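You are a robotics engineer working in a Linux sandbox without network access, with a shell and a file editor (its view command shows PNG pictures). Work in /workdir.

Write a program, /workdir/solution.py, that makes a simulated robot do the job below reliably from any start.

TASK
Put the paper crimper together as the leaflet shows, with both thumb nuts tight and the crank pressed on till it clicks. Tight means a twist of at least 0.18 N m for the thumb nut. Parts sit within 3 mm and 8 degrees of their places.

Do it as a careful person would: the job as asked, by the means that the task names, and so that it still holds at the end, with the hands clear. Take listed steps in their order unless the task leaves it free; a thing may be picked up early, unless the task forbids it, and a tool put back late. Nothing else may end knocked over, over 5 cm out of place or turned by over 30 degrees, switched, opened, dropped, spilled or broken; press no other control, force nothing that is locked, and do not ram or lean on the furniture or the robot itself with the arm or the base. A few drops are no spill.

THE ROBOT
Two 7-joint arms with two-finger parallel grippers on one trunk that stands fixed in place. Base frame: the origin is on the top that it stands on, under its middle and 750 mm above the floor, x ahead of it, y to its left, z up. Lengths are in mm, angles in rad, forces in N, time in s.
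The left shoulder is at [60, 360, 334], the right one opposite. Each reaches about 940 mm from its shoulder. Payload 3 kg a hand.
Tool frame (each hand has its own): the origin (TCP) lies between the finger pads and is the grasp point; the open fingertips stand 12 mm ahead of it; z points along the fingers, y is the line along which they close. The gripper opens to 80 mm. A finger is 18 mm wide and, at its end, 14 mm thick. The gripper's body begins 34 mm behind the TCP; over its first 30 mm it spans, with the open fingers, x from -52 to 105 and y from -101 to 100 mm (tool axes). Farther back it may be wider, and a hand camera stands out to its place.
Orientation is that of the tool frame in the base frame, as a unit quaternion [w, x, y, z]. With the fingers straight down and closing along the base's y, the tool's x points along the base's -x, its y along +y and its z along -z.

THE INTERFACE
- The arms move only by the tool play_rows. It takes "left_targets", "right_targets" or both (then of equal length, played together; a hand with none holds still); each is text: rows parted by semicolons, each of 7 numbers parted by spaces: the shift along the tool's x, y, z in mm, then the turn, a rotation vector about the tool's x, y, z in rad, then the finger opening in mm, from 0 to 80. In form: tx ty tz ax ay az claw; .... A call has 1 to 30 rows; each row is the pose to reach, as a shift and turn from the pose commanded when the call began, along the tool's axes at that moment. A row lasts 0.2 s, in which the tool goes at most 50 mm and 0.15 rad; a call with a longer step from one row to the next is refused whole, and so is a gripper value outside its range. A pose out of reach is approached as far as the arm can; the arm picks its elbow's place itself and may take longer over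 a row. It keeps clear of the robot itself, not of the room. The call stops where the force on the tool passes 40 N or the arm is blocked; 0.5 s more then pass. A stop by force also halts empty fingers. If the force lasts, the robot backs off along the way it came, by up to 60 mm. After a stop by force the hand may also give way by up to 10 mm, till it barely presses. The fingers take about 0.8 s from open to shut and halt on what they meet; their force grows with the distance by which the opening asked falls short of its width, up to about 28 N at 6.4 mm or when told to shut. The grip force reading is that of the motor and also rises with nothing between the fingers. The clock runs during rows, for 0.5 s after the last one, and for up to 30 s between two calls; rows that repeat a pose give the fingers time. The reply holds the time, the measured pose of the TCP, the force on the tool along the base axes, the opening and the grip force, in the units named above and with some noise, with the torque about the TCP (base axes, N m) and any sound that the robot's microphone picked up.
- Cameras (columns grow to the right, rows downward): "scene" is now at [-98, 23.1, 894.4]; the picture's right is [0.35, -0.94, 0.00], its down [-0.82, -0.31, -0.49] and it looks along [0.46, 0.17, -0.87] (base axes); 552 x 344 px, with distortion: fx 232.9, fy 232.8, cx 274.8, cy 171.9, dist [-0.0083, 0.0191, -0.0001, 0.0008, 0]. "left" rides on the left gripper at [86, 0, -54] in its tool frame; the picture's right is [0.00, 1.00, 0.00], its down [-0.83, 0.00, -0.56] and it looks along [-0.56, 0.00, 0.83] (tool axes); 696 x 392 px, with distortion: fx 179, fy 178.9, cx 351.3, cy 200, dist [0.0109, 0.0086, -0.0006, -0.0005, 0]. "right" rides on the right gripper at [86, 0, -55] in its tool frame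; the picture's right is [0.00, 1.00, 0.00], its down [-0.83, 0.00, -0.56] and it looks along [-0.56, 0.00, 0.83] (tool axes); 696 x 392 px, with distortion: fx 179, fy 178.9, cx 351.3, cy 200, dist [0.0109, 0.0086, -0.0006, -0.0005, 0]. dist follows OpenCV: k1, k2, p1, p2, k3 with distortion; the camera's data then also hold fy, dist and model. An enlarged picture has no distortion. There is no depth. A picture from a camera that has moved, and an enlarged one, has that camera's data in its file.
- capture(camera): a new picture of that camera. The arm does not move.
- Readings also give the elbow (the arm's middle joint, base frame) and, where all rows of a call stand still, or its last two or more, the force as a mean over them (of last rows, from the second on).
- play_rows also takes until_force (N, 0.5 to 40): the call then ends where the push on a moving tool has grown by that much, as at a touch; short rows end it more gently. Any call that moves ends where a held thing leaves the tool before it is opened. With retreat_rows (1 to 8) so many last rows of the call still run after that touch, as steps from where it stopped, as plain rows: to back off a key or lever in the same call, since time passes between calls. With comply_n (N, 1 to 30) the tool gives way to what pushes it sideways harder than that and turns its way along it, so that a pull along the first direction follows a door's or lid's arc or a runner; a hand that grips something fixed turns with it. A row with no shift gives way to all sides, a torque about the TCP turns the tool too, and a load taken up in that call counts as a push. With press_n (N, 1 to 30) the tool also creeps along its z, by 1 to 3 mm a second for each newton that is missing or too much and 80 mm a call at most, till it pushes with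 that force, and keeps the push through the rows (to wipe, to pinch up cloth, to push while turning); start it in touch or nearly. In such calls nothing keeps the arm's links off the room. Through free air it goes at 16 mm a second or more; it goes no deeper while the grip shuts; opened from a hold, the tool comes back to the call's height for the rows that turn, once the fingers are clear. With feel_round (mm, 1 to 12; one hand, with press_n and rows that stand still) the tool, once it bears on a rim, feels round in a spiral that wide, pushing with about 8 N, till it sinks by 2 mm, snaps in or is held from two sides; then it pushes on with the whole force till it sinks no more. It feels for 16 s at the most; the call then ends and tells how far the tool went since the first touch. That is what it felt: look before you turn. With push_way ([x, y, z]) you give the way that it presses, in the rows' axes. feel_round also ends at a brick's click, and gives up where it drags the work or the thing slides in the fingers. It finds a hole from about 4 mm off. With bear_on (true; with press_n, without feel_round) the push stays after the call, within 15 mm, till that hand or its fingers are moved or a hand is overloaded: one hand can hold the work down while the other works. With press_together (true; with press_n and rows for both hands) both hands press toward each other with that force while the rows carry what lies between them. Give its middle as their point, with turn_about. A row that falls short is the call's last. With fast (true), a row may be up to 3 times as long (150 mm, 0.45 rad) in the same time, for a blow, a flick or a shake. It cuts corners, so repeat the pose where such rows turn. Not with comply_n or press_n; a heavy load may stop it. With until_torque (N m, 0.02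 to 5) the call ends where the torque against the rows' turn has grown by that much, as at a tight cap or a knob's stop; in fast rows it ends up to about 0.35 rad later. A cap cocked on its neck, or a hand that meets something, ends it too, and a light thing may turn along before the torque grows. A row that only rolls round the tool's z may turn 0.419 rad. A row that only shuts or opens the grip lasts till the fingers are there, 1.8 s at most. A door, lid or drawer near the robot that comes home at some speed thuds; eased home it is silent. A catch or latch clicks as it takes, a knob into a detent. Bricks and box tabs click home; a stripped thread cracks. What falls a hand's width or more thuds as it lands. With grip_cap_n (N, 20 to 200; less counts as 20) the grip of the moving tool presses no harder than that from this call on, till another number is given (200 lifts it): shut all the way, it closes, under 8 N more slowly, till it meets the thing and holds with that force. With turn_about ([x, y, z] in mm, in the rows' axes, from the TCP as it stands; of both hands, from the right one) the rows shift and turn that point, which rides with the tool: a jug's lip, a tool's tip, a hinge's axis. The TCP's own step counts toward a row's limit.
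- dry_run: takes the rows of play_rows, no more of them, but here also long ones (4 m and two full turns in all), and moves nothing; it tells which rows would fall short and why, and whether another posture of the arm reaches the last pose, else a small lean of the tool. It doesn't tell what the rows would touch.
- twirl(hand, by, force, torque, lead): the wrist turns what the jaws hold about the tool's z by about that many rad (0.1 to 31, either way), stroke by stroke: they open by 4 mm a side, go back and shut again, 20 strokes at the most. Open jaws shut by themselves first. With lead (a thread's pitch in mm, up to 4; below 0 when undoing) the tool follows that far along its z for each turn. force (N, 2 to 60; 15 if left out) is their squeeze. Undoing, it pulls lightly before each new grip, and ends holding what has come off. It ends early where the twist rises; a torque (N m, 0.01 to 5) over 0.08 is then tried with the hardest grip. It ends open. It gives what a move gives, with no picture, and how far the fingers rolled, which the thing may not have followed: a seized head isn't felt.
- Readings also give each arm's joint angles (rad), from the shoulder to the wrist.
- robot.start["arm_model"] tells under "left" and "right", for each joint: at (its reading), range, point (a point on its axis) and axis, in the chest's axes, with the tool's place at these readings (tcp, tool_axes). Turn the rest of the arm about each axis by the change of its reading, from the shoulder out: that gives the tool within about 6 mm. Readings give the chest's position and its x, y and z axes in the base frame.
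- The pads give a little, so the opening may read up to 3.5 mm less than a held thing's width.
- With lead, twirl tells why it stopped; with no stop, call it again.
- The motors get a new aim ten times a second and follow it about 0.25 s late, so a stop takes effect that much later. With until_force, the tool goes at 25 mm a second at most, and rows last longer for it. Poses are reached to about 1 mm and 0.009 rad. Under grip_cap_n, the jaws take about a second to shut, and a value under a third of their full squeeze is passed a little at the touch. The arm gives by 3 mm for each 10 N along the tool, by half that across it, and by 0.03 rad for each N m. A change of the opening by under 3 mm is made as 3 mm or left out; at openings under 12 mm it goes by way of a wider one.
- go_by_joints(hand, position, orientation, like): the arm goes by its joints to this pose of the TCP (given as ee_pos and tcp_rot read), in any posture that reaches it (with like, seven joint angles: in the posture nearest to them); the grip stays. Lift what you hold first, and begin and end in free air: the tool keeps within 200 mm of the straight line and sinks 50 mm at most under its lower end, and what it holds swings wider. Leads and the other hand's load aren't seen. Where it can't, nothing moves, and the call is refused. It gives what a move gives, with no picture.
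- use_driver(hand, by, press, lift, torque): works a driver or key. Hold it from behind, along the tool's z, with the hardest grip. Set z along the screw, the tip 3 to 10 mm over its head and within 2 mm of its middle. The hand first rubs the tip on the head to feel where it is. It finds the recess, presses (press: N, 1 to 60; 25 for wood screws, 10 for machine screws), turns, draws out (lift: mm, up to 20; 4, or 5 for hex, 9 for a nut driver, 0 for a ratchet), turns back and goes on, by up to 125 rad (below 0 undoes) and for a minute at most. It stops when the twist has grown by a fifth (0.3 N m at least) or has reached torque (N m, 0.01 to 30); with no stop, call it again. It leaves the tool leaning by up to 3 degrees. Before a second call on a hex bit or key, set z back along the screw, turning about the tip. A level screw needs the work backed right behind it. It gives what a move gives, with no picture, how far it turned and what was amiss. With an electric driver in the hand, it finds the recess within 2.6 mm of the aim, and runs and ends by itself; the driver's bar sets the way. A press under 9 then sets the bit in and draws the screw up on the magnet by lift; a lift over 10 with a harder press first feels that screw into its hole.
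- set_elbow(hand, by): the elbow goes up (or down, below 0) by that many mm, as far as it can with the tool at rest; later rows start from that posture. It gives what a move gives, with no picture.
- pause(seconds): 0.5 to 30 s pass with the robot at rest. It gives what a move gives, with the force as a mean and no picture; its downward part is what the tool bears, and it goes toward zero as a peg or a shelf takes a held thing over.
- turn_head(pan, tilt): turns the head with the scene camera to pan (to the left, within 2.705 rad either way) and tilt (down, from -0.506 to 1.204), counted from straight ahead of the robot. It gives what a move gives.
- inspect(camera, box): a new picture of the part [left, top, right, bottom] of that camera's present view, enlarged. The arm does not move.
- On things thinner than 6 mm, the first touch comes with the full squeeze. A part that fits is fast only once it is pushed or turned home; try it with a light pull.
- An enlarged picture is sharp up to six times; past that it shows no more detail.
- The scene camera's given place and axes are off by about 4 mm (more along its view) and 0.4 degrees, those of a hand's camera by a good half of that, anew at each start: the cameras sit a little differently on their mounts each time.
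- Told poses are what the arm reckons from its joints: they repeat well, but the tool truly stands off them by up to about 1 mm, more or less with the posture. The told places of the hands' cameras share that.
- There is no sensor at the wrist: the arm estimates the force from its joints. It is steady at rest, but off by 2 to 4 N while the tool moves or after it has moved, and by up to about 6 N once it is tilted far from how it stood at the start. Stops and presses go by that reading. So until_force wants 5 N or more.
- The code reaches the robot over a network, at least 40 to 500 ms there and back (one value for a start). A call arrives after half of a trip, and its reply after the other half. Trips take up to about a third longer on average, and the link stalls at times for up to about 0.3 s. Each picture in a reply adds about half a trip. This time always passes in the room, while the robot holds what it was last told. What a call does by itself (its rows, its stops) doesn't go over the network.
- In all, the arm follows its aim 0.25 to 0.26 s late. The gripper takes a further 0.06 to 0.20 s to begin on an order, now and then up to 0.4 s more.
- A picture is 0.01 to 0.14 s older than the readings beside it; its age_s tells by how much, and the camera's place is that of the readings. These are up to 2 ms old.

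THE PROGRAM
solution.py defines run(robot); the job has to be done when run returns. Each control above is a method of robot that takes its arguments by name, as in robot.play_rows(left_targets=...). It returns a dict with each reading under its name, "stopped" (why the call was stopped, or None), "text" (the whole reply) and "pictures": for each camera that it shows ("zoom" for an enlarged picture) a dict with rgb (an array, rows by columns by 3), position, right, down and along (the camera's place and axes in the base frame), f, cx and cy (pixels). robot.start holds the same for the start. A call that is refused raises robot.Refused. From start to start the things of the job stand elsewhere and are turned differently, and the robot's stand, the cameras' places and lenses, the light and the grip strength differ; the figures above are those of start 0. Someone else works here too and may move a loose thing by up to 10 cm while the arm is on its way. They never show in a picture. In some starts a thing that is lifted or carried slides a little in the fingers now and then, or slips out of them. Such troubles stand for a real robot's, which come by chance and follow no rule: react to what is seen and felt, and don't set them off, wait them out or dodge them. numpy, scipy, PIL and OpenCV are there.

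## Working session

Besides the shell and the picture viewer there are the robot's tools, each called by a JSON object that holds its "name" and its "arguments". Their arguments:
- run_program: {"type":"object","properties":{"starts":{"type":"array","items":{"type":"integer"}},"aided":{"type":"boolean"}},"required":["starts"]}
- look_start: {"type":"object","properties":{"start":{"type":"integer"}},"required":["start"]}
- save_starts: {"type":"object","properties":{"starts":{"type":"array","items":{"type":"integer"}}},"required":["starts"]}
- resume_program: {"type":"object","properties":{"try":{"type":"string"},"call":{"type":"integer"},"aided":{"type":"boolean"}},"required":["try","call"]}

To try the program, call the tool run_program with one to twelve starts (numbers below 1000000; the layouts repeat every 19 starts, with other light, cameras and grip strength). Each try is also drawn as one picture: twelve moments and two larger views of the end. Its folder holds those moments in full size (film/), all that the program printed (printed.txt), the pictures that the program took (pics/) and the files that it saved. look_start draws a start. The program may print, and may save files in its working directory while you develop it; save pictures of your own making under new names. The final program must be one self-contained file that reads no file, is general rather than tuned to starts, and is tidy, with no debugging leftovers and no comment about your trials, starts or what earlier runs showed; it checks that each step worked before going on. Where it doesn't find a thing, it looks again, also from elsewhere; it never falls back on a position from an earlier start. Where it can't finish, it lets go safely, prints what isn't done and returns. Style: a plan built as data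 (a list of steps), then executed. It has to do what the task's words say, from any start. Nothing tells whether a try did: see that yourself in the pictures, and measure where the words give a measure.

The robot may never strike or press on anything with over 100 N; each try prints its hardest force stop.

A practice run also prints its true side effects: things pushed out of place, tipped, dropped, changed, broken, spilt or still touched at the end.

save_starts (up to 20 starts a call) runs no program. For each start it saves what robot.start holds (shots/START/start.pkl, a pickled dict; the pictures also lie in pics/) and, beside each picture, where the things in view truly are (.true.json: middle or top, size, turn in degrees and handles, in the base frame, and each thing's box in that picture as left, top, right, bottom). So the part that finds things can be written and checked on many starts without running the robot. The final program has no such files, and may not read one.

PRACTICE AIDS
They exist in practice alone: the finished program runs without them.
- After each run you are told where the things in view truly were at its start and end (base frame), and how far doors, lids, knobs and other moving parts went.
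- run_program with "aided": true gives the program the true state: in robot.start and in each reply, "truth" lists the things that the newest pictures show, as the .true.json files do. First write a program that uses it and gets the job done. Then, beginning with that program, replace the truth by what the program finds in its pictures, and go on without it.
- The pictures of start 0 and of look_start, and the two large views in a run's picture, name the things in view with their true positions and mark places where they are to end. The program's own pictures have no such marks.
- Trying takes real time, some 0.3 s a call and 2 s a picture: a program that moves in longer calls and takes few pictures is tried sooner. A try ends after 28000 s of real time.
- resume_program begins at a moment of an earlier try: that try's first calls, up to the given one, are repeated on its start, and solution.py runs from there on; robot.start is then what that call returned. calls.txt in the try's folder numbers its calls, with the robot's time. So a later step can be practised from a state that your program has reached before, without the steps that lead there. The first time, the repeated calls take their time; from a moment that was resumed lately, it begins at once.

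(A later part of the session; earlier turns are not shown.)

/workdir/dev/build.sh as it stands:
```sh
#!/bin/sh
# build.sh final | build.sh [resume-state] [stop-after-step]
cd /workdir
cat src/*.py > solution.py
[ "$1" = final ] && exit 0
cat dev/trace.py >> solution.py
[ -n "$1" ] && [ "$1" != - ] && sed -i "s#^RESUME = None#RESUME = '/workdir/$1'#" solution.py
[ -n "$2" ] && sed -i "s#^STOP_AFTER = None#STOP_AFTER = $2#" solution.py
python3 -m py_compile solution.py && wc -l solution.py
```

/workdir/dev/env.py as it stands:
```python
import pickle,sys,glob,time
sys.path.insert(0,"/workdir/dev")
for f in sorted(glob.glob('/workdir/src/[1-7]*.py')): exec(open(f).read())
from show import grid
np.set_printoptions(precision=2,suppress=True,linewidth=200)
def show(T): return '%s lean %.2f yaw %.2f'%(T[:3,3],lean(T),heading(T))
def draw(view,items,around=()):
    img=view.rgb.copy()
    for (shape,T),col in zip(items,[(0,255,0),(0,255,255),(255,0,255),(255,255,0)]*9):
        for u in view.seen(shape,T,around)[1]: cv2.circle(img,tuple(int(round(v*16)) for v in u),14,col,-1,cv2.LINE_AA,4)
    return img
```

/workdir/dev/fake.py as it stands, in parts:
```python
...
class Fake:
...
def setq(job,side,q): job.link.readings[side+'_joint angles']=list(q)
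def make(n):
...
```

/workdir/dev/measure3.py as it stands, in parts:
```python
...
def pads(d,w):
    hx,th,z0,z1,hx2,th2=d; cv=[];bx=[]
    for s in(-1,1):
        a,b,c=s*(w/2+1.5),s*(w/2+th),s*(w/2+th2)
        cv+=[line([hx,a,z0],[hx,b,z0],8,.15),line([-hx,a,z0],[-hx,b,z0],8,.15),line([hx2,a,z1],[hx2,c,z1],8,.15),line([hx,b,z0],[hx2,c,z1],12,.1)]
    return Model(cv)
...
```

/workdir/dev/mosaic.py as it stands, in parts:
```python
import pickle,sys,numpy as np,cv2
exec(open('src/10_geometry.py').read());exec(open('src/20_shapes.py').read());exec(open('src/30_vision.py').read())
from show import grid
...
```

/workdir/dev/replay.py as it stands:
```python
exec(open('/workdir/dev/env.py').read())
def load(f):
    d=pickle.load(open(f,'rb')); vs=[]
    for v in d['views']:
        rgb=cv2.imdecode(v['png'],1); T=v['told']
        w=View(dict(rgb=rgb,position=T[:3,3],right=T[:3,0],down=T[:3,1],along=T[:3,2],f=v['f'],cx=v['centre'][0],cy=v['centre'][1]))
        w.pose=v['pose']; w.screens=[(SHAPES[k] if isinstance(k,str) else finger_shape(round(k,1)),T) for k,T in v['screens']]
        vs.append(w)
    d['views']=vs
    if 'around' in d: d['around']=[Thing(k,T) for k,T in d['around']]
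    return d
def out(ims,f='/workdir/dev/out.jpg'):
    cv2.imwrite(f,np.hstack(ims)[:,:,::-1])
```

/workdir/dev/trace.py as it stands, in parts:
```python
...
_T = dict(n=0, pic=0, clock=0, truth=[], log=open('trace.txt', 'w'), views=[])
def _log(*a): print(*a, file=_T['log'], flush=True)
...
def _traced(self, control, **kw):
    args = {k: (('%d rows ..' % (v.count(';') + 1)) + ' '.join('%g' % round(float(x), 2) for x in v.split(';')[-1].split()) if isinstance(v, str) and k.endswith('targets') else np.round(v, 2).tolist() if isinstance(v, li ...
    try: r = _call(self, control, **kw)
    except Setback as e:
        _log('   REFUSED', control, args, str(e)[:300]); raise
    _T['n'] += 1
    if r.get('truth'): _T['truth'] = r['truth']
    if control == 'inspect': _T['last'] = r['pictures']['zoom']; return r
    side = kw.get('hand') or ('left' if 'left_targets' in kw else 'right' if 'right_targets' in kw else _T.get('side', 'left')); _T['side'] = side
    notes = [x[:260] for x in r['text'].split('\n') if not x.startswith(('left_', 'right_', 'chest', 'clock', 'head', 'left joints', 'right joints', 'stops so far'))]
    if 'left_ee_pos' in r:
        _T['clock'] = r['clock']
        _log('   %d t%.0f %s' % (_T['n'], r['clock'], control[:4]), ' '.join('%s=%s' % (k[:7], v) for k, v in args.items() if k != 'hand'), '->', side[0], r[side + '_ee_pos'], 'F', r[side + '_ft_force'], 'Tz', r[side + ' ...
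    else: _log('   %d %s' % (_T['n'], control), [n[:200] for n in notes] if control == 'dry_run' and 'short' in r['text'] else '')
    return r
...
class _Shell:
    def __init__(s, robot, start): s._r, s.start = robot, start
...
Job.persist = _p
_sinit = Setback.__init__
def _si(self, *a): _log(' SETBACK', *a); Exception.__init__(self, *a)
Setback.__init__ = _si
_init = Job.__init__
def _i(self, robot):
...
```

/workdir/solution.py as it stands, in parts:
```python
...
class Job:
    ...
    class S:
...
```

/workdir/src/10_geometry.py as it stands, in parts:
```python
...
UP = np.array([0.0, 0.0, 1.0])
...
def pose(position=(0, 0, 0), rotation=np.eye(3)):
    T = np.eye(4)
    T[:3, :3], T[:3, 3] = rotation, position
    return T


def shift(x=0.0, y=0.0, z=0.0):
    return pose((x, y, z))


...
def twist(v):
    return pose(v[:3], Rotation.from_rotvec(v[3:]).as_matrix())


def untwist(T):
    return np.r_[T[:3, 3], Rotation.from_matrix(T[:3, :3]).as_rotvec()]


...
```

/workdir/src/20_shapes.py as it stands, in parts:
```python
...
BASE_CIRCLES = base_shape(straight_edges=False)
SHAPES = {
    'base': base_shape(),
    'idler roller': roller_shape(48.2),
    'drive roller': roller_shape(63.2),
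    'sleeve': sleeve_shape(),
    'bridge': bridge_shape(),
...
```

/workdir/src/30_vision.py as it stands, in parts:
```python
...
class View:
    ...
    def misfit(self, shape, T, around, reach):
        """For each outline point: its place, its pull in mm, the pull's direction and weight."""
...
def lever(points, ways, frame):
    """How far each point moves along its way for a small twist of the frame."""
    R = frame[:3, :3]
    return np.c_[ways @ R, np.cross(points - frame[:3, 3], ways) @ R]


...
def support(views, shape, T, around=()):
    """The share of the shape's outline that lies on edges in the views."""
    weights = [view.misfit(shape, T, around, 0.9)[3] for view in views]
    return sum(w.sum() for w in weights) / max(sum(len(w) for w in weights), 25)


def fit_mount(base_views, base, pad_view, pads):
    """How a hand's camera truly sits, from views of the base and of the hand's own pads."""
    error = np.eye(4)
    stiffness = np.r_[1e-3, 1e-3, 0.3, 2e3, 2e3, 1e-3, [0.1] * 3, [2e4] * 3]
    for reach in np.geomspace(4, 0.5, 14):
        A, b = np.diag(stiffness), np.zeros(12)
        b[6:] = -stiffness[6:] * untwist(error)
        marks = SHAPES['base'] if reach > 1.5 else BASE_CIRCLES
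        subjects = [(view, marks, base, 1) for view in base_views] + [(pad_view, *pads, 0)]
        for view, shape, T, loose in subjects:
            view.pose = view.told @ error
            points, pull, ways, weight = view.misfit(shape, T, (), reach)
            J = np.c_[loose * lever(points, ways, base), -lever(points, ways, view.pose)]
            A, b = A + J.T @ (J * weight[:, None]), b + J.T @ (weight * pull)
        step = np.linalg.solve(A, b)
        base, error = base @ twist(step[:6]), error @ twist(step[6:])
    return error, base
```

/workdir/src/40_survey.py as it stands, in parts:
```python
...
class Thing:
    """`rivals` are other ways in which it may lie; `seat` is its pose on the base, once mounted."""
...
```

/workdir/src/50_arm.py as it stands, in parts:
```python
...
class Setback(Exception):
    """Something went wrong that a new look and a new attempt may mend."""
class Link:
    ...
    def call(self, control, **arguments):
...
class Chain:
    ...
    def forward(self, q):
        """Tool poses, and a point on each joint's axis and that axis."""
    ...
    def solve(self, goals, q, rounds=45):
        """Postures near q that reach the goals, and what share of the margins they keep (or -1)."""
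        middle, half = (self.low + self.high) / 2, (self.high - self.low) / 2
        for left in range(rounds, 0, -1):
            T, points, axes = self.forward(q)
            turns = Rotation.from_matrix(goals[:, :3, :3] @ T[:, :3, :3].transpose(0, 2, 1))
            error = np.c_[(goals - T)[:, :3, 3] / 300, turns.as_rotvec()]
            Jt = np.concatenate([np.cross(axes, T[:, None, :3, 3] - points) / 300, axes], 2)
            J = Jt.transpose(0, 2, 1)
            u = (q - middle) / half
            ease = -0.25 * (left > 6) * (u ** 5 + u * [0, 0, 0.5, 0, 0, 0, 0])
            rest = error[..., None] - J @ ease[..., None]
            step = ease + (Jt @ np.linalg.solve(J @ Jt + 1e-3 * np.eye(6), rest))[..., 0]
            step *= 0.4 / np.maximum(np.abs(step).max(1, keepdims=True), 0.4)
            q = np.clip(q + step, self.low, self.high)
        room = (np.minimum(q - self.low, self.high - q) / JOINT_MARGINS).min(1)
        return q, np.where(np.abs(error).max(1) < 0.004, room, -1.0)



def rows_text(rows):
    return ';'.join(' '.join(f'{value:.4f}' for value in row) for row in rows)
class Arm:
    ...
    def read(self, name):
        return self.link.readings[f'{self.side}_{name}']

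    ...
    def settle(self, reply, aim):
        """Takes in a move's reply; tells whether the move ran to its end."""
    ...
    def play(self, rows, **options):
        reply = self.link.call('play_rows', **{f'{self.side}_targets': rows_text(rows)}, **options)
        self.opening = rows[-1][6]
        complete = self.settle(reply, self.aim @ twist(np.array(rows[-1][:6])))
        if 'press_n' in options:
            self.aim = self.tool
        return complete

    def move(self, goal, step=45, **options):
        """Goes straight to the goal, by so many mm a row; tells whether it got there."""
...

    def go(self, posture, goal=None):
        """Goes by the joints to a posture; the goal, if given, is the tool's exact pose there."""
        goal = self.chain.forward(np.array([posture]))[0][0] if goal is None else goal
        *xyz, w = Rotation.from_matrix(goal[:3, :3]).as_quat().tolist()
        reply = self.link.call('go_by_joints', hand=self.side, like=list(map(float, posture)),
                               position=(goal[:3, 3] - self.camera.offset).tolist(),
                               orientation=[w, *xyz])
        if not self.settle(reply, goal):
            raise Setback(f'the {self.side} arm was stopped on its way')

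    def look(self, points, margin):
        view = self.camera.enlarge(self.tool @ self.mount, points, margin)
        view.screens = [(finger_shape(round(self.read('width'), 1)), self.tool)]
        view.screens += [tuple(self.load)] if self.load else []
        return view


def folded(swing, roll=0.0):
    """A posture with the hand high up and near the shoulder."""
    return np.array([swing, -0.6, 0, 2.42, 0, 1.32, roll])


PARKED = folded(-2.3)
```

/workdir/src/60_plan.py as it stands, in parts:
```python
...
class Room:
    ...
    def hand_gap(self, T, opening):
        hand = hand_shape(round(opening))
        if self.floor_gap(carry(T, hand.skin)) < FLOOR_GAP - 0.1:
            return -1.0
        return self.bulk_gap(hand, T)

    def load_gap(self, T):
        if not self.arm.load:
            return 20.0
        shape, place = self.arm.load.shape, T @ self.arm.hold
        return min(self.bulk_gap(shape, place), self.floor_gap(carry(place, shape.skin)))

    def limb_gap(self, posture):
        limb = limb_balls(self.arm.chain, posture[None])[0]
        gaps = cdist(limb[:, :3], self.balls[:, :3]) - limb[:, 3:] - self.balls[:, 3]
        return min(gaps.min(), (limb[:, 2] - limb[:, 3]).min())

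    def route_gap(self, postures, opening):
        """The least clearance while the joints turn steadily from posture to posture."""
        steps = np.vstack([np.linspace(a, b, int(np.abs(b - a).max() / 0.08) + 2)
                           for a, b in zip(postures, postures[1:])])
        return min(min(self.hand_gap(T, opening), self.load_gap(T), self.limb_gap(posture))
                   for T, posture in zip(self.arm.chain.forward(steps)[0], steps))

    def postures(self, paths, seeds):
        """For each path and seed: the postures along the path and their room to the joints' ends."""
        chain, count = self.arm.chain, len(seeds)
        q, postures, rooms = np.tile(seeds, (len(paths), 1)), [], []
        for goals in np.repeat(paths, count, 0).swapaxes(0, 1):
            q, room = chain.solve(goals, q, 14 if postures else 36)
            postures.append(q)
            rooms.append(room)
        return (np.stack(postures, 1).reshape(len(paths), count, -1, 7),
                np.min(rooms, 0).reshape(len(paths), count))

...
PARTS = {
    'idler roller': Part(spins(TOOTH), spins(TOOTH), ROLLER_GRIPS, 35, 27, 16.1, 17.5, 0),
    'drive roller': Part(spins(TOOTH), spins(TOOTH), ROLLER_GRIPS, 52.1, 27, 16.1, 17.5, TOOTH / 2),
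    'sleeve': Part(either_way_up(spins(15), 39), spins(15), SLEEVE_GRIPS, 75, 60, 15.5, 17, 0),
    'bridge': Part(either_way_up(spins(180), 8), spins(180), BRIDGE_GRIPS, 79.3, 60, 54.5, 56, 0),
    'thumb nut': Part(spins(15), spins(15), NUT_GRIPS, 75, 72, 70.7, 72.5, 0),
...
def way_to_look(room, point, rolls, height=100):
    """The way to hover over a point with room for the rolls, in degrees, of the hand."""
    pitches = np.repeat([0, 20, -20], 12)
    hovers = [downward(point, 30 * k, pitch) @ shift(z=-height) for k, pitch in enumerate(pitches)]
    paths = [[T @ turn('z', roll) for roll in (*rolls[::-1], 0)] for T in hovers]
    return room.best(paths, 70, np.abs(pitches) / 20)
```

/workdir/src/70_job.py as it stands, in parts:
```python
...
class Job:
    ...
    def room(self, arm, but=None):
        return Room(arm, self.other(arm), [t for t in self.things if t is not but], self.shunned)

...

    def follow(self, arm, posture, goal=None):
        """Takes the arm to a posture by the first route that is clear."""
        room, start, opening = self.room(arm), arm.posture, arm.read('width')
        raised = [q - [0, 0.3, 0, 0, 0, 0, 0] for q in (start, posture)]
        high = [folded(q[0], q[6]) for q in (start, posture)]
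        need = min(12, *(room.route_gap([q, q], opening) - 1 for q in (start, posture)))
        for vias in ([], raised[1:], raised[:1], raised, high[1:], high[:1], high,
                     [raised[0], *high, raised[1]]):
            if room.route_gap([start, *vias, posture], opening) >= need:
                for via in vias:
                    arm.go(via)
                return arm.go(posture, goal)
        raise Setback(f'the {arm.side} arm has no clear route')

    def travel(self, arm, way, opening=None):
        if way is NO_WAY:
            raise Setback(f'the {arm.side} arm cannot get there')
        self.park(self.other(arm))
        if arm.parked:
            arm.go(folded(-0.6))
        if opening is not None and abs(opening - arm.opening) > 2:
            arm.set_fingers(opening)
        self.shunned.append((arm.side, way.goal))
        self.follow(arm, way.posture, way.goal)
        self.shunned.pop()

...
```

```bash
cd /workdir; python3 - <<'EOF'
p='src/50_arm.py'; s=open(p).read()
old=s[s.index("    def go(self, posture, goal=None):"):s.index("    def look(self, points, margin):")]
new='''    def go(self, posture, goal=None):
        """Goes by the joints to a posture; the goal, if given, is the tool's exact pose there."""
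        goal = self.chain.forward(np.array([posture]))[0][0] if goal is None else goal
        *xyz, w = Rotation.from_matrix(goal[:3, :3]).as_quat().tolist()
        try:
            reply = self.link.call('go_by_joints', hand=self.side, like=list(map(float, posture)),
                                   position=(goal[:3, 3] - self.camera.offset).tolist(),
                                   orientation=[w, *xyz])
        except Setback:
            arrived = self.glide(posture) and self.move(goal)
        else:
            arrived = self.settle(reply, goal)
        if not arrived:
            raise Setback(f'the {self.side} arm was stopped on its way')

    def glide(self, posture):
        """Takes the tool along the same way in rows, which may pass nearer to the other arm."""
        count = int(np.abs(posture - self.posture).sum() / 0.01) + 2
        poses = self.chain.forward(np.linspace(self.posture, posture, count))[0]
        poses = shift(*self.camera.offset) @ poses
        steps = np.array([untwist(inv(a) @ b) for a, b in zip(poses, poses[1:])])
        rows_on = np.maximum(norm(steps[:, :3], axis=1) / 32, norm(steps[:, 3:], axis=1) / 0.11).cumsum()
        marks = poses[1:][np.diff(rows_on.astype(int), append=-1) != 0]
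        for leg in np.array_split(marks, len(marks) // 16 + 1):
            if not self.play([[*untwist(inv(self.aim) @ T), self.opening] for T in leg]):
                return False
        return True

'''
s=s.replace(old,new).replace("room, -1.0)\n\n\n\n","room, -1.0)\n\n\n"); open(p,'w').write(s)

p='src/30_vision.py'; s=open(p).read()
old=s[s.index("def fit_mount("):]
new='''def fit_mount(base_views, base, pad_view, pads):
    """How a hand's camera truly sits, from views of the base and of the hand's own pads.

    At first the base is taken to lie on the table; the pads, once in reach, tell its height.
    """
    error, base = np.eye(4), shift(z=-base[2, 3] - 0.7) @ base
    for reach in np.geomspace(5, 0.5, 16):
        coarse = reach > 1.8
        stiffness = np.r_[1e-3, 1e-3, 1e4 if coarse else 0.3, 2e3, 2e3, 1e-3, [0.1] * 3, [2e4] * 3]
        A, b = np.diag(stiffness), np.zeros(12)
        b[6:] = -stiffness[6:] * untwist(error)
        subjects = [(view, SHAPES['base'] if coarse else BASE_CIRCLES, base, 1) for view in base_views]
        for view, shape, T, loose in subjects + [(pad_view, *pads, 0)] * (not coarse):
            view.pose = view.told @ error
            points, pull, ways, weight = view.misfit(shape, T, (), reach)
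            J = np.c_[loose * lever(points, ways, base), -lever(points, ways, view.pose)]
            A, b = A + J.T @ (J * weight[:, None]), b + J.T @ (weight * pull)
        step = np.linalg.solve(A, b)
        base, error = base @ twist(step[:6]), error @ twist(step[6:])
    return error, base
'''
s=s.replace(old,new); open(p,'w').write(s)
EOF
cat > dev/t11.py <<'EOF'
exec(open('/workdir/dev/replay.py').read())
for f in sorted(glob.glob('runs/%s_start*/o*_mount.pkl'%sys.argv[1])):
    d=load(f); vs=d['views'][:3]; pv=d['views'][3]; pads=vs[2].screens[0]
    k=int(f.split('/o')[1][:3]); S=[pickle.load(open(g,'rb'))['after'] for j in (3,2,1) for g in glob.glob(f.split('/o')[0]+'/o%03d_base.pkl'%(k-j))]
    rough=pose(np.mean(S,0)[:3,3],S[-1][:3,:3])
    e,T=fit_mount(vs,rough,pv,pads)
    print(f,untwist(e)[:3],np.degrees(untwist(e)[3:]),show(T),'%.2f %.2f'%(support(vs,BASE_CIRCLES,T),support([pv],*pads)))
EOF
python3 dev/t11.py 025; cat dev/fake.py
```

```text
runs/025_start0/o005_mount.pkl [ 1.89  1.49 -2.41] [-0.2  -0.03  0.09] [253.    83.72  -0.85] lean 0.17 yaw -89.25 0.79 0.74
runs/025_start0/o009_mount.pkl [ 0.47 -0.22 -6.64] [-0.06  0.14  0.32] [253.29  83.01  -0.97] lean 0.18 yaw -89.42 0.83 0.65
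runs/025_start1/o005_mount.pkl [-1.15 -1.1  -0.91] [-0.21  0.13  0.27] [310.96  43.62  -0.94] lean 0.20 yaw -84.53 0.78 0.64
runs/025_start1/o009_mount.pkl [-0.26 -0.49 -3.6 ] [-0.16 -0.09  0.02] [312.16  42.96  -1.47] lean 0.09 yaw -84.45 0.78 0.79
runs/025_start2/o005_mount.pkl [ 1.73 -1.92  0.78] [ 0.04 -0.06  0.12] [315.37  40.33  -0.9 ] lean 0.12 yaw -89.99 0.81 0.56
runs/025_start2/o009_mount.pkl [0.47 0.09 1.7 ] [-0.25  0.04  0.03] [315.81  40.55  -0.47] lean 0.09 yaw -90.20 0.77 0.70
exec(open('dev/env.py').read())
FOUND=pickle.load(open('dev/found.pkl','rb')); D=pickle.load(open('dev/survey.pkl','rb'))
TN={'base':'crimper base','leaflet':'crimper leaflet','bridge':'bridge plate','sleeve':'spacer sleeve'}
class Fake:
    class Refused(Exception): pass
    def __init__(s,n): s.start=pickle.load(open(f'shots/{n}/start.pkl','rb'))
def setq(job,side,q): job.link.readings[side+'_joint angles']=list(q)
def make(n):
    job=Job(Fake(n))
    for k,T,r in FOUND[n]:
        th=Thing(k,T)
        if k=='base': job.base=th; continue
        if k in PARTS:
            t=min([t for t in D[n]['truth'] if t['name']==TN.get(k,k)],key=lambda t:norm(th.middle[:2]-t['centre'][:2]))
            if t['tilt']<2 or k=='bridge':
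                th.pose=pose([*t['centre'][:2],t['foot_top_z'][0]])@turn('z',heading(T))
            else:
                z=T[:3,2].copy(); az=np.degrees(np.arctan2(z[1],z[0])); R=turn('z',az)@turn('y',t['tilt'])
                if k not in('sleeve','thumb nut'): R=R@turn('z',heading(inv(R)@T))
                th.pose=pose(t['centre']-carry(R,th.shape.middle))@R
                p=th.skin; th.pose=shift(z=-(p[:,2]-floor_height([Thing(a,b) for a,b,_ in FOUND[n]],p)).min())@th.pose
        job.loose.append(th)
    setq(job,'left',PARKED); setq(job,'right',folded(-.6))
    return job
```

```bash
cd /workdir; cat >> dev/fake.py <<'EOF'
def fromstate(run,k):
    st=pickle.load(open('runs/%s/state_%02d.pkl'%(run,k),'rb'))
    F=Fake.__new__(Fake); F.start=st['start']; job=Job(F)
    def th(d):
        t=Thing(d[0],d[1]); t.rivals,t.seat=d[2:]; return t
    job.base=th(st['base']); job.loose=[th(d) for d in st['loose']]; job.mounted=[th(d) for d in st['mounted']]
    setq(job,'left',PARKED); setq(job,'right',folded(-.6))
    return job
EOF
cat > dev/t12.py <<'EOF'
exec(open('dev/fake.py').read())
job=fromstate('025_start0',3); R=job.arms['right']; room=job.room(R)
th=[t for t in job.loose if t.kind=='idler roller'][0]
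way=way_to_look(room,th.middle,()); print(way.cost,way.posture,way.goal[:3,3])
start,posture=R.posture,way.posture
raised = [q - [0, 0.3, 0, 0, 0, 0, 0] for q in (start, posture)]
high = [folded(q[0], q[6]) for q in (start, posture)]
print('need',[room.route_gap([q, q], 70) for q in (start, posture)])
for vias in ([], raised[1:], raised[:1], raised, high[1:], high[:1], high,[raised[0], *high, raised[1]]):
    P=[start,*vias,posture]
    steps = np.vstack([np.linspace(a, b, int(np.abs(b - a).max() / 0.08) + 2) for a, b in zip(P, P[1:])])
    g=np.array([(room.hand_gap(T,70),room.limb_gap(q)) for T,q in zip(R.chain.forward(steps)[0],steps)])
    i=g.min(1).argmin(); print(g.min(0),steps[i],R.chain.forward(steps)[0][i,:3,3])
EOF
python3 dev/t12.py
```

```text
1.1189102296349174 [ 1.26  1.    0.03  1.05  0.33  1.21 -2.  ] [221.61 380.54 122.5 ]
need [np.float64(20.0), np.float64(20.0)]
[-19.52  29.38] [ 0.89  0.68  0.02  1.32  0.26  1.23 -1.6 ] [464.83 232.8  231.43]
[20.   -3.58] [ 1.26  0.7   0.03  1.05  0.33  1.21 -2.  ] [230.34 408.01 354.99]
[-7.45 29.38] [ 0.97  0.7   0.03  1.27  0.28  1.23 -1.68] [426.14 275.33 245.83]
[20.   -3.58] [ 1.26  0.7   0.03  1.05  0.33  1.21 -2.  ] [230.34 408.01 354.99]
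[ 20.   -18.23] [ 1.26  0.16  0.01  1.77  0.16  1.27 -2.  ] [207.55 220.35 364.79]
[-19.52  29.38] [ 0.89  0.68  0.02  1.32  0.26  1.23 -1.6 ] [464.83 232.8  231.43]
[ 20.   -18.23] [ 1.26  0.16  0.01  1.77  0.16  1.27 -2.  ] [207.55 220.35 364.79]
[-10.06 -35.57] [ 1.26  0.41  0.02  1.35  0.26  1.24 -2.  ] [221.36 335.09 409.04]
```

```bash
cd /workdir; python3 - <<'EOF'
p='src/60_plan.py'; s=open(p).read()
old=s[s.index("    def route_gap(self"):s.index("    def postures(self, paths")]
new='''    def gaps_along(self, postures, opening):
        """The clearances while the joints turn steadily from posture to posture."""
        steps = np.vstack([np.linspace(a, b, int(np.abs(b - a).max() / 0.08) + 2)
                           for a, b in zip(postures, postures[1:])])
        for T, posture in zip(self.arm.chain.forward(steps)[0], steps):
            yield min(self.hand_gap(T, opening), self.load_gap(T), self.limb_gap(posture))

    def route(self, start, end, opening):
        """The postures to pass on the shortest clear route from one to another, or None."""
        between = np.linspace(start, end, 6)
        stops = np.array([(q - [0, 0.3, 0, 0, 0, 0, 0], folded(q[0], q[6])) for q in between])
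        early, late = np.vstack(stops[:3]), np.vstack(stops[3:])
        routes = [[], *([q] for q in (*early, *late)), *product(early, late),
                  *([early[0], a, b, late[-2]] for a, b in product(early[1::2], late[1::2]))]
        routes.sort(key=lambda vias: np.abs(np.diff([start, *vias, end], axis=0)).max(1).sum()
                    + 0.4 * len(vias))
        at_ends = min(min(self.gaps_along([q, q], opening)) for q in (start, end))
        for need in (min(15, at_ends - 1), min(5, at_ends - 3)):
            for vias in routes:
                if all(gap >= need for gap in self.gaps_along([start, *vias, end], opening)):
                    return vias
        return None

'''
s=s.replace(old,new); open(p,'w').write(s)
p='src/70_job.py'; s=open(p).read()
old=s[s.index("    def follow(self"):s.index("    def travel(self")]
new='''    def follow(self, arm, posture, goal=None):
        vias = self.room(arm).route(arm.posture, posture, arm.read('width'))
        if vias is None:
            raise Setback(f'the {arm.side} arm has no clear route')
        for via in vias:
            arm.go(via)
        arm.go(posture, goal)

'''
s=s.replace(old,new); open(p,'w').write(s)
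EOF
cat > dev/t12.py <<'EOF'
exec(open('dev/fake.py').read())
for n in range(19):
    job=make(n); out=[]
    for side,other in (('right','left'),('left','right')):
        setq(job,other,PARKED); setq(job,side,folded(-.6)); A=job.arms[side]; room=job.room(A); W=[folded(-.6)]
        for th in job.loose+[job.base]:
            if th.kind in PARTS or th.kind=='base':
                w=way_to_look(room,th.middle,())
                if w.cost<3: W.append(w.posture)
        t=time.time(); r=[room.route(a,b,70) for a in (W[0],W[-1]) for b in W if a is not b]
        out.append(''.join('X' if v is None else str(len(v)) for v in r)+' %.2fs'%((time.time()-t)/len(r)))
    print(n,out)
EOF
python3 dev/t12.py; grep -l route_gap dev/*.py
```

```text
0 ['111111111100000000 0.06s', '11101100000000 0.05s']
1 ['1010X1011100000100 0.15s', '000010010000000000 0.02s']
2 ['101101011100000100 0.11s', '100101010000000000 0.03s']
3 ['1011X1010000000000 0.23s', '111110110000000000 0.04s']
4 ['111101011100000001 0.22s', '101110010000000000 0.06s']
5 ['1111111110000000 0.13s', '101111111100000000 0.05s']
6 ['1111X1111100000000 0.16s', '014111110000200000 0.14s']
7 ['111111101100000000 0.04s', '101110000000000000 0.03s']
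8 ['11111X000000000000 0.14s', '100111100000000000 0.04s']
9 ['101001000000000000 0.03s', '101011110000000000 0.10s']
10 ['111111111100000100 0.12s', '102111110000100000 0.08s']
11 ['11111X111100000100 0.36s', '011111110000101000 0.10s']
12 ['101000001100000000 0.02s', '101101100000000000 0.03s']
13 ['111X11101100000000 0.19s', '101111111100000000 0.17s']
14 ['101011000000000000 0.09s', '101011010000000000 0.05s']
15 ['1111X1101100010010 0.29s', '101111110000000000 0.08s']
16 ['111111X111000020X1 0.32s', '111111110000200000 0.20s']
17 ['1110X0011100000000 0.22s', '1011001000000000 0.07s']
18 ['10111X011100001000 0.27s', '100111011110000001 0.07s']
```

```bash
cd /workdir; python3 - <<'EOF'
p='src/60_plan.py'; s=open(p).read()
old=s[s.index("        between = np.linspace(start, end, 6)"):s.index("        early, late = ")]
new='''        between = np.linspace(start, end, 6)
        lifted = self.arm.chain.forward(between)[0]
        lifted[:, :3, 3] = np.clip(lifted[:, :3, 3] + 60 * UP, [250, -500, 220], [300, 500, 420])
        stops = np.array([(up, folded(q[0], q[6]))
                          for q, up in zip(between, self.arm.chain.solve(lifted, between, 14)[0])])
'''
s=s.replace(old,new); open(p,'w').write(s)
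EOF
python3 dev/t12.py
```

```text
0 ['111111111100000000 0.06s', '11101100000000 0.04s']
1 ['101011011100000100 0.04s', '000010010000000000 0.03s']
2 ['101101011100000100 0.04s', '100101010000000000 0.03s']
3 ['101111010000001000 0.04s', '111110110000000000 0.05s']
4 ['111101011100010001 0.04s', '101110010000000000 0.03s']
5 ['1111111110000000 0.05s', '101111111100000000 0.05s']
6 ['111111111100000000 0.05s', '011111110000100000 0.05s']
7 ['111111101100000000 0.04s', '101110000000000000 0.03s']
8 ['111111000000000000 0.04s', '100111100000000000 0.04s']
9 ['101001000000000000 0.03s', '101011110000000000 0.04s']
10 ['111111111100000100 0.06s', '101111110000100000 0.04s']
11 ['111111111100000100 0.06s', '011111110000101000 0.05s']
12 ['101000001100000000 0.03s', '101101100000000000 0.04s']
13 ['111111101100000000 0.05s', '101111111110000000 0.05s']
14 ['101011000000000000 0.03s', '101011010000000000 0.04s']
15 ['111111101100011010 0.05s', '101111110000000000 0.04s']
16 ['111111111100001011 0.07s', '111111110000100000 0.05s']
17 ['111010011100001000 0.05s', '1011001000000000 0.04s']
18 ['101111011100001000 0.04s', '100111011110000001 0.04s']
```

```bash
cd /workdir; python3 - <<'EOF'
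p='src/60_plan.py'; s=open(p).read()
old=s[s.index("        early, late = "):s.index("        routes.sort(")]
new='''        early, late = np.vstack(stops[:3]), np.vstack(stops[3:])
        routes = [[], *([q] for q in (*early, *late)), *product(early, late)]
'''
s=s.replace(old,new); open(p,'w').write(s)
p='dev/trace.py'; s=open(p).read()
s=s.replace("_sinit = Setback","""MAX_SURVEYS = 3
_sv = Job.survey
def _survey(self):
    _T['surveys'] = _T.get('surveys', 0) + 1
    if _T['surveys'] > MAX_SURVEYS: raise SystemExit
    _sv(self)
Job.survey = _survey
_sinit = Setback""")
s=s.replace("def _si(self, *a): _log(' SETBACK', *a); Exception.__init__(self, *a)","def _si(self, *a):\n    if 'go_by_joints was' not in a[0]: _log(' SETBACK', *a)\n    Exception.__init__(self, *a)")
s=s.replace("_log('   REFUSED', control, args, str(e)[:300]); raise","_log('   refused' if control == 'go_by_joints' else '   REFUSED', control, args, str(e)[:200]); _T['n'] += 0; raise")
open(p,'w').write(s)
EOF
sh dev/build.sh; tail -3 runs/025_start1/calls.txt; grep -c . runs/025_start1/calls.txt; grep -n refus runs/025_start1/calls.txt | head -2; tail -2 runs/025_start1/trace.txt | cut -c1-100
```

```text
1826 solution.py
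125 227.8 s go_by_joints
126 229.3 s go_by_joints
127 232.5 s go_by_joints
127
   127 t232 go_b like=[-2.3, -0.6, 0.0, 2.42, 0.0, 1.32, 0.0] positio=[-186.57, -636.18, 418.28] -> 
END 127 232.5
```

{"name": "run_program", "arguments": {"starts": [0,1,2,8], "aided": true}}

```text
start 0: the program ran to its end; ended at 907 s after 607 calls; force stops 0; side effects: none; picture: runs/029_start0/film.png
truly, at the start (base frame, mm): crimper base middle [254.0, 84.0, 38.0], turned -89.0 degrees; drive roller middle [179.0, 261.0, 38.0], turned -5.0 degrees; spacer sleeve middle [224.0, -71.0, 26.0], turned -101.0 degrees; spacer sleeve middle [212.0, -29.0, 26.0], turned 135.0 degrees; bridge plate middle [310.0, 295.0, 22.0], turned -90.0 degrees; thumb nut middle [281.0, -192.0, 13.0], turned 120.0 degrees; thumb nut middle [332.0, -41.0, 13.0], turned 94.0 degrees; crank middle [275.0, -92.0, 15.0], turned -111.0 degrees; glue nozzle middle [480.0, -345.0, 169.0], turned to 120.0 degrees (shut 0.0, open 120.0); orange middle [647.0, -526.0, 106.0], turned -41.0 degrees; glue bottle collar middle [480.0, -345.0, 150.0], turned -128.0 degrees; orange middle [674.0, -591.0, 164.0], turned -90.0 degrees; one-petal cone middle [710.0, -370.0, 6.0], its own corners [[694.0, -359.0, 13.0], [692.0, -381.0, 11.0], [726.0, -372.0, 2.0], [727.0, -369.0, 2.0]], 84% lying open; narrow two-petal cone middle [710.0, -310.0, 7.0], its own corners [[684.0, -315.0, 15.0], [684.0, -317.0, 9.0], [709.0, -336.0, 11.0], [723.0, -296.0, 4.0]], 100% lying open; narrow three-petal cone middle [600.0, -310.0, 27.0], its own corners [[574.0, -282.0, 2.0], [588.0, -348.0, 2.0], [625.0, -338.0, 2.0], [630.0, -283.0, 1.0]], 67% lying open; wide three-petal cone middle [600.0,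 -410.0, 18.0], its own corners [[564.0, -376.0, 16.0], [572.0, -450.0, 9.0], [591.0, -449.0, 30.0], [625.0, -404.0, 3.0]], 52% lying open
truly, at the end (base frame, mm): crimper base middle [254.0, 82.0, 38.0], turned -91.0 degrees; idler roller middle [254.0, 103.0, 41.0], turned -91.0 degrees; drive roller middle [254.0, 61.0, 49.0], turned -78.0 degrees; spacer sleeve middle [255.0, 145.0, 35.0], turned -148.0 degrees; spacer sleeve middle [253.0, 18.0, 35.0], turned 128.0 degrees; bridge plate middle [254.0, 81.0, 59.0], turned -91.0 degrees; thumb nut middle [253.0, 18.0, 70.0], turned 133.0 degrees; thumb nut middle [255.0, 146.0, 70.0], turned 108.0 degrees; crank middle [270.0, 54.0, 91.0], turned -26.0 degrees; art brush middle [-60.0, -590.0, 5.0], turned -90.0 degrees
truly, parts that move: glue nozzle turns from 0 (shut) to 120 (open) degrees: 120 at the start, 120 to 120 on the way, 120 at the end; thirty second key slides from 0 (shut) to 2 (open) mm: -0 at the start, -0 to -0 on the way, -0 at the end
crank pressed till it clicks: the crank is no longer in its place
crank pressed till it clicks: the base is not to be seen
crank pressed till it clicks: the base is not to be seen
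crank pressed till it clicks: the base is not to be seen
end at 906.7

start 1: the program ran to its end; ended at 977 s after 586 calls; force stops 0; side effects: none; picture: runs/029_start1/film.png
truly, at the start (base frame, mm): crimper base middle [311.0, 44.0, 38.0], turned -84.0 degrees; idler roller middle [265.0, 329.0, 30.0], turned 91.0 degrees; drive roller middle [269.0, 218.0, 38.0], turned -41.0 degrees; spacer sleeve middle [368.0, -73.0, 26.0], turned -91.0 degrees; spacer sleeve middle [330.0, -198.0, 26.0], turned 19.0 degrees; bridge plate middle [360.0, 245.0, 22.0], turned -90.0 degrees; thumb nut middle [248.0, -182.0, 13.0], turned 157.0 degrees; thumb nut middle [350.0, -256.0, 8.0], turned -166.0 degrees; crank middle [282.0, -246.0, 13.0], turned -113.0 degrees; glue nozzle middle [530.0, -395.0, 169.0], turned to 120.0 degrees (shut 0.0, open 120.0); glue bottle collar middle [530.0, -395.0, 150.0], turned -128.0 degrees; glue bottle middle [530.0, -395.0, 78.0], turned -128.0 degrees; narrow three-petal cone middle [650.0, -360.0, 27.0], its own corners [[624.0, -332.0, 2.0], [638.0, -398.0, 2.0], [675.0, -388.0, 2.0], [680.0, -333.0, 1.0]], 67% lying open; flattened three-petal cone middle [650.0, -260.0, 12.0], its own corners [[642.0, -239.0, 1.0], [615.0, -288.0, 0.0], [701.0, -304.0, 5.0], [647.0, -238.0, 3.0]], 64% lying open; wide three-petal cone middle [650.0, -460.0, 18.0], its own corners [[614.0, -426.0, 16.0], [622.0, -500.0, 9.0], [641.0, -499.0, 30.0], [675.0, -454.0, 3.0]], 52% lying open; crimper leaflet middle [546.0, 21.0, 133.0], turned -96.0 degrees
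truly, at the end (base frame, mm): crimper base middle [311.0, 42.0, 38.0], turned -86.0 degrees; idler roller middle [310.0, 63.0, 41.0], turned 168.0 degrees; drive roller middle [313.0, 21.0, 49.0], turned -49.0 degrees; bridge plate middle [312.0, 42.0, 59.0], turned -87.0 degrees; thumb nut middle [315.0, -22.0, 70.0], turned 132.0 degrees; thumb nut middle [308.0, 106.0, 70.0], turned -97.0 degrees; crank middle [318.0, 4.0, 90.0], turned -74.0 degrees
truly, parts that move: glue nozzle turns from 0 (shut) to 120 (open) degrees: 120 at the start, 120 to 120 on the way, 120 at the end
drive roller on the pink pin: the fingers did not close on the drive roller
PRESS clock: 940.2
left_ee_pos: [313.8, 20.2, 103.8]
left_tcp_rot: [0.001, 0.192, 0.981, -0.001]
left_ft_force: [-4.5, 7.0, 31.8]
left_torque: [0.28, 0.17, -0.03]
left_width: 0.0
left_gripper_force: 26.9
left_joint angles: [0.571, 0.126, 0.337, 2.651, -0.11, 0.372, 0.621]
left_elbow: [144.1, 274.1, 638.0]
right_ee_pos: [-186.8, -636.1, 417.9]
right_tcp_rot: [-0.001, 0.913, 0.408, -0.003]
right_ft_force: [-0.1, 0.2, 0.7]
right_torque: [0.02, -0.06, -0.06]
right_width: 36.2
right_gripper_force: 0.2
right_joint angles: [-2.229, -0.604, -0.058, 2.428, -0.037, 1.312, 0.037]
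right_elbow: [125.0, -268.8, 640.9]
left joints allow a turn about the tool's z of: [4.887, -1.571]
chest position: [0.2, 0.1, 333.9]
chest axes: [[1.0, 0.0, 0.0003], [0.0, 1.0, 0.0], [-0.0003, 0.0, 1.0]]
head pan, tilt: [-0.002, 1.152]
heard: snap
The paper crimper is put together.
end at 976.4

start 2: the program ran to its end; ended at 1187 s after 700 calls; force stops 0; side effects: none; picture: runs/029_start2/film.png
truly, at the start (base frame, mm): crimper base middle [315.0, 40.0, 38.0], turned -90.0 degrees; idler roller middle [220.0, 238.0, 30.0], turned -16.0 degrees; drive roller middle [210.0, 153.0, 36.0], turned -115.0 degrees; spacer sleeve middle [405.0, -205.0, 26.0], turned 18.0 degrees; spacer sleeve middle [224.0, -276.0, 8.0], turned 179.0 degrees; bridge plate middle [360.0, 245.0, 22.0], turned -90.0 degrees; thumb nut middle [206.0, -137.0, 8.0], turned 139.0 degrees; thumb nut middle [262.0, -181.0, 13.0], turned -47.0 degrees; crank middle [285.0, -77.0, 12.0], turned -32.0 degrees; glue nozzle middle [530.0, -395.0, 169.0], turned to 120.0 degrees (shut 0.0, open 120.0); glue bottle collar middle [530.0, -395.0, 150.0], turned -128.0 degrees; glue bottle middle [530.0, -395.0, 78.0], turned -128.0 degrees; crimper leaflet middle [544.0, 30.0, 133.0], turned -93.0 degrees; narrow three-petal cone middle [650.0, -360.0, 27.0], its own corners [[624.0, -332.0, 2.0], [638.0, -398.0, 2.0], [675.0, -388.0, 2.0], [680.0, -333.0, 1.0]], 67% lying open; wide three-petal cone middle [650.0, -460.0, 18.0], its own corners [[614.0, -426.0, 16.0], [622.0, -500.0, 9.0], [641.0, -500.0, 30.0], [675.0, -454.0, 3.0]], 52% lying open; flattened three-petal cone middle [650.0, -260.0, 12.0], its own corners [[642.0, -239.0, 1.0], [615.0, -288.0,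 0.0], [701.0, -304.0, 5.0], [647.0, -239.0, 3.0]], 64% lying open
truly, at the end (base frame, mm): crimper base middle [312.0, 38.0, 38.0], turned -92.0 degrees; idler roller middle [313.0, 60.0, 41.0], turned -40.0 degrees; drive roller middle [312.0, 18.0, 49.0], turned -131.0 degrees; spacer sleeve middle [314.0, 103.0, 35.0], turned 77.0 degrees; bridge plate middle [312.0, 38.0, 59.0], turned -92.0 degrees; thumb nut middle [310.0, -26.0, 70.0], turned 164.0 degrees; thumb nut middle [314.0, 102.0, 70.0], turned -15.0 degrees; crank middle [297.0, 10.0, 91.0], turned -153.0 degrees
truly, parts that move: glue nozzle turns from 0 (shut) to 120 (open) degrees: 120 at the start, 120 to 120 on the way, 120 at the end; sixty second key slides from 0 (shut) to 2 (open) mm: -0 at the start, -0 to -0 on the way, -0 at the end; thirty second key slides from 0 (shut) to 2 (open) mm: -0 at the start, -0 to -0 on the way, -0 at the end
crank pressed till it clicks: the base is not where it was
crank pressed till it clicks: the base is not to be seen
crank pressed till it clicks: the base is not to be seen
crank pressed till it clicks: the base is not to be seen
end at 1186.6

start 8: the program ran to its end; ended at 193 s after 119 calls; force stops 0; side effects: none; picture: runs/029_start8/film.png
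truly, at the start (base frame, mm): crimper base middle [314.0, -6.0, 38.0], turned -85.0 degrees; idler roller middle [206.0, 295.0, 28.0], turned 94.0 degrees; drive roller middle [305.0, 140.0, 38.0], turned -172.0 degrees; spacer sleeve middle [271.0, -146.0, 26.0], turned -31.0 degrees; spacer sleeve middle [371.0, -266.0, 26.0], turned -105.0 degrees; bridge plate middle [360.0, 195.0, 22.0], turned -90.0 degrees; thumb nut middle [279.0, -302.0, 11.0], turned 8.0 degrees; thumb nut middle [347.0, -123.0, 13.0], turned -101.0 degrees; crank middle [321.0, -202.0, 15.0], turned -35.0 degrees; glue nozzle middle [530.0, -445.0, 169.0], turned to 120.0 degrees (shut 0.0, open 120.0); glue bottle collar middle [530.0, -445.0, 150.0], turned -128.0 degrees; crimper leaflet middle [534.0, 17.0, 133.0], turned -91.0 degrees; glue bottle middle [530.0, -445.0, 78.0], turned -128.0 degrees; fittings board middle [308.0, -205.0, 12.0], turned -87.0 degrees; thirty second key middle [257.0, -659.0, 99.0], slid to -0.0 (shut 0.0, open 2.0); narrow three-petal cone middle [650.0, -410.0, 27.0], its own corners [[624.0, -382.0, 2.0], [638.0, -448.0, 2.0], [675.0, -438.0, 2.0], [680.0, -383.0, 1.0]], 67% lying open
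truly, at the end (base frame, mm): crimper base middle [314.0, -6.0, 38.0], turned -85.0 degrees; idler roller middle [206.0, 295.0, 28.0], turned 94.0 degrees; drive roller middle [305.0, 140.0, 38.0], turned -172.0 degrees; spacer sleeve middle [271.0, -146.0, 26.0], turned -31.0 degrees; spacer sleeve middle [371.0, -266.0, 26.0], turned -105.0 degrees; bridge plate middle [360.0, 195.0, 22.0], turned -90.0 degrees; thumb nut middle [279.0, -302.0, 11.0], turned 8.0 degrees; thumb nut middle [347.0, -123.0, 13.0], turned -101.0 degrees; crank middle [321.0, -202.0, 15.0], turned -35.0 degrees
truly, parts that move: glue nozzle turns from 0 (shut) to 120 (open) degrees: 120 at the start, 120 to 120 on the way, 120 at the end; thirty second key slides from 0 (shut) to 2 (open) mm: -0 at the start, -0 to -0 on the way, -0 at the end; sixty second key slides from 0 (shut) to 2 (open) mm: -0 at the start, -0 to -0 on the way, -0 at the end
idler roller on the white pin: the right arm was stopped on its way
idler roller on the white pin: the right arm was stopped on its way
idler roller on the white pin: the right arm was stopped on its way
idler roller on the white pin: the right arm was stopped on its way
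end at 192.4
```

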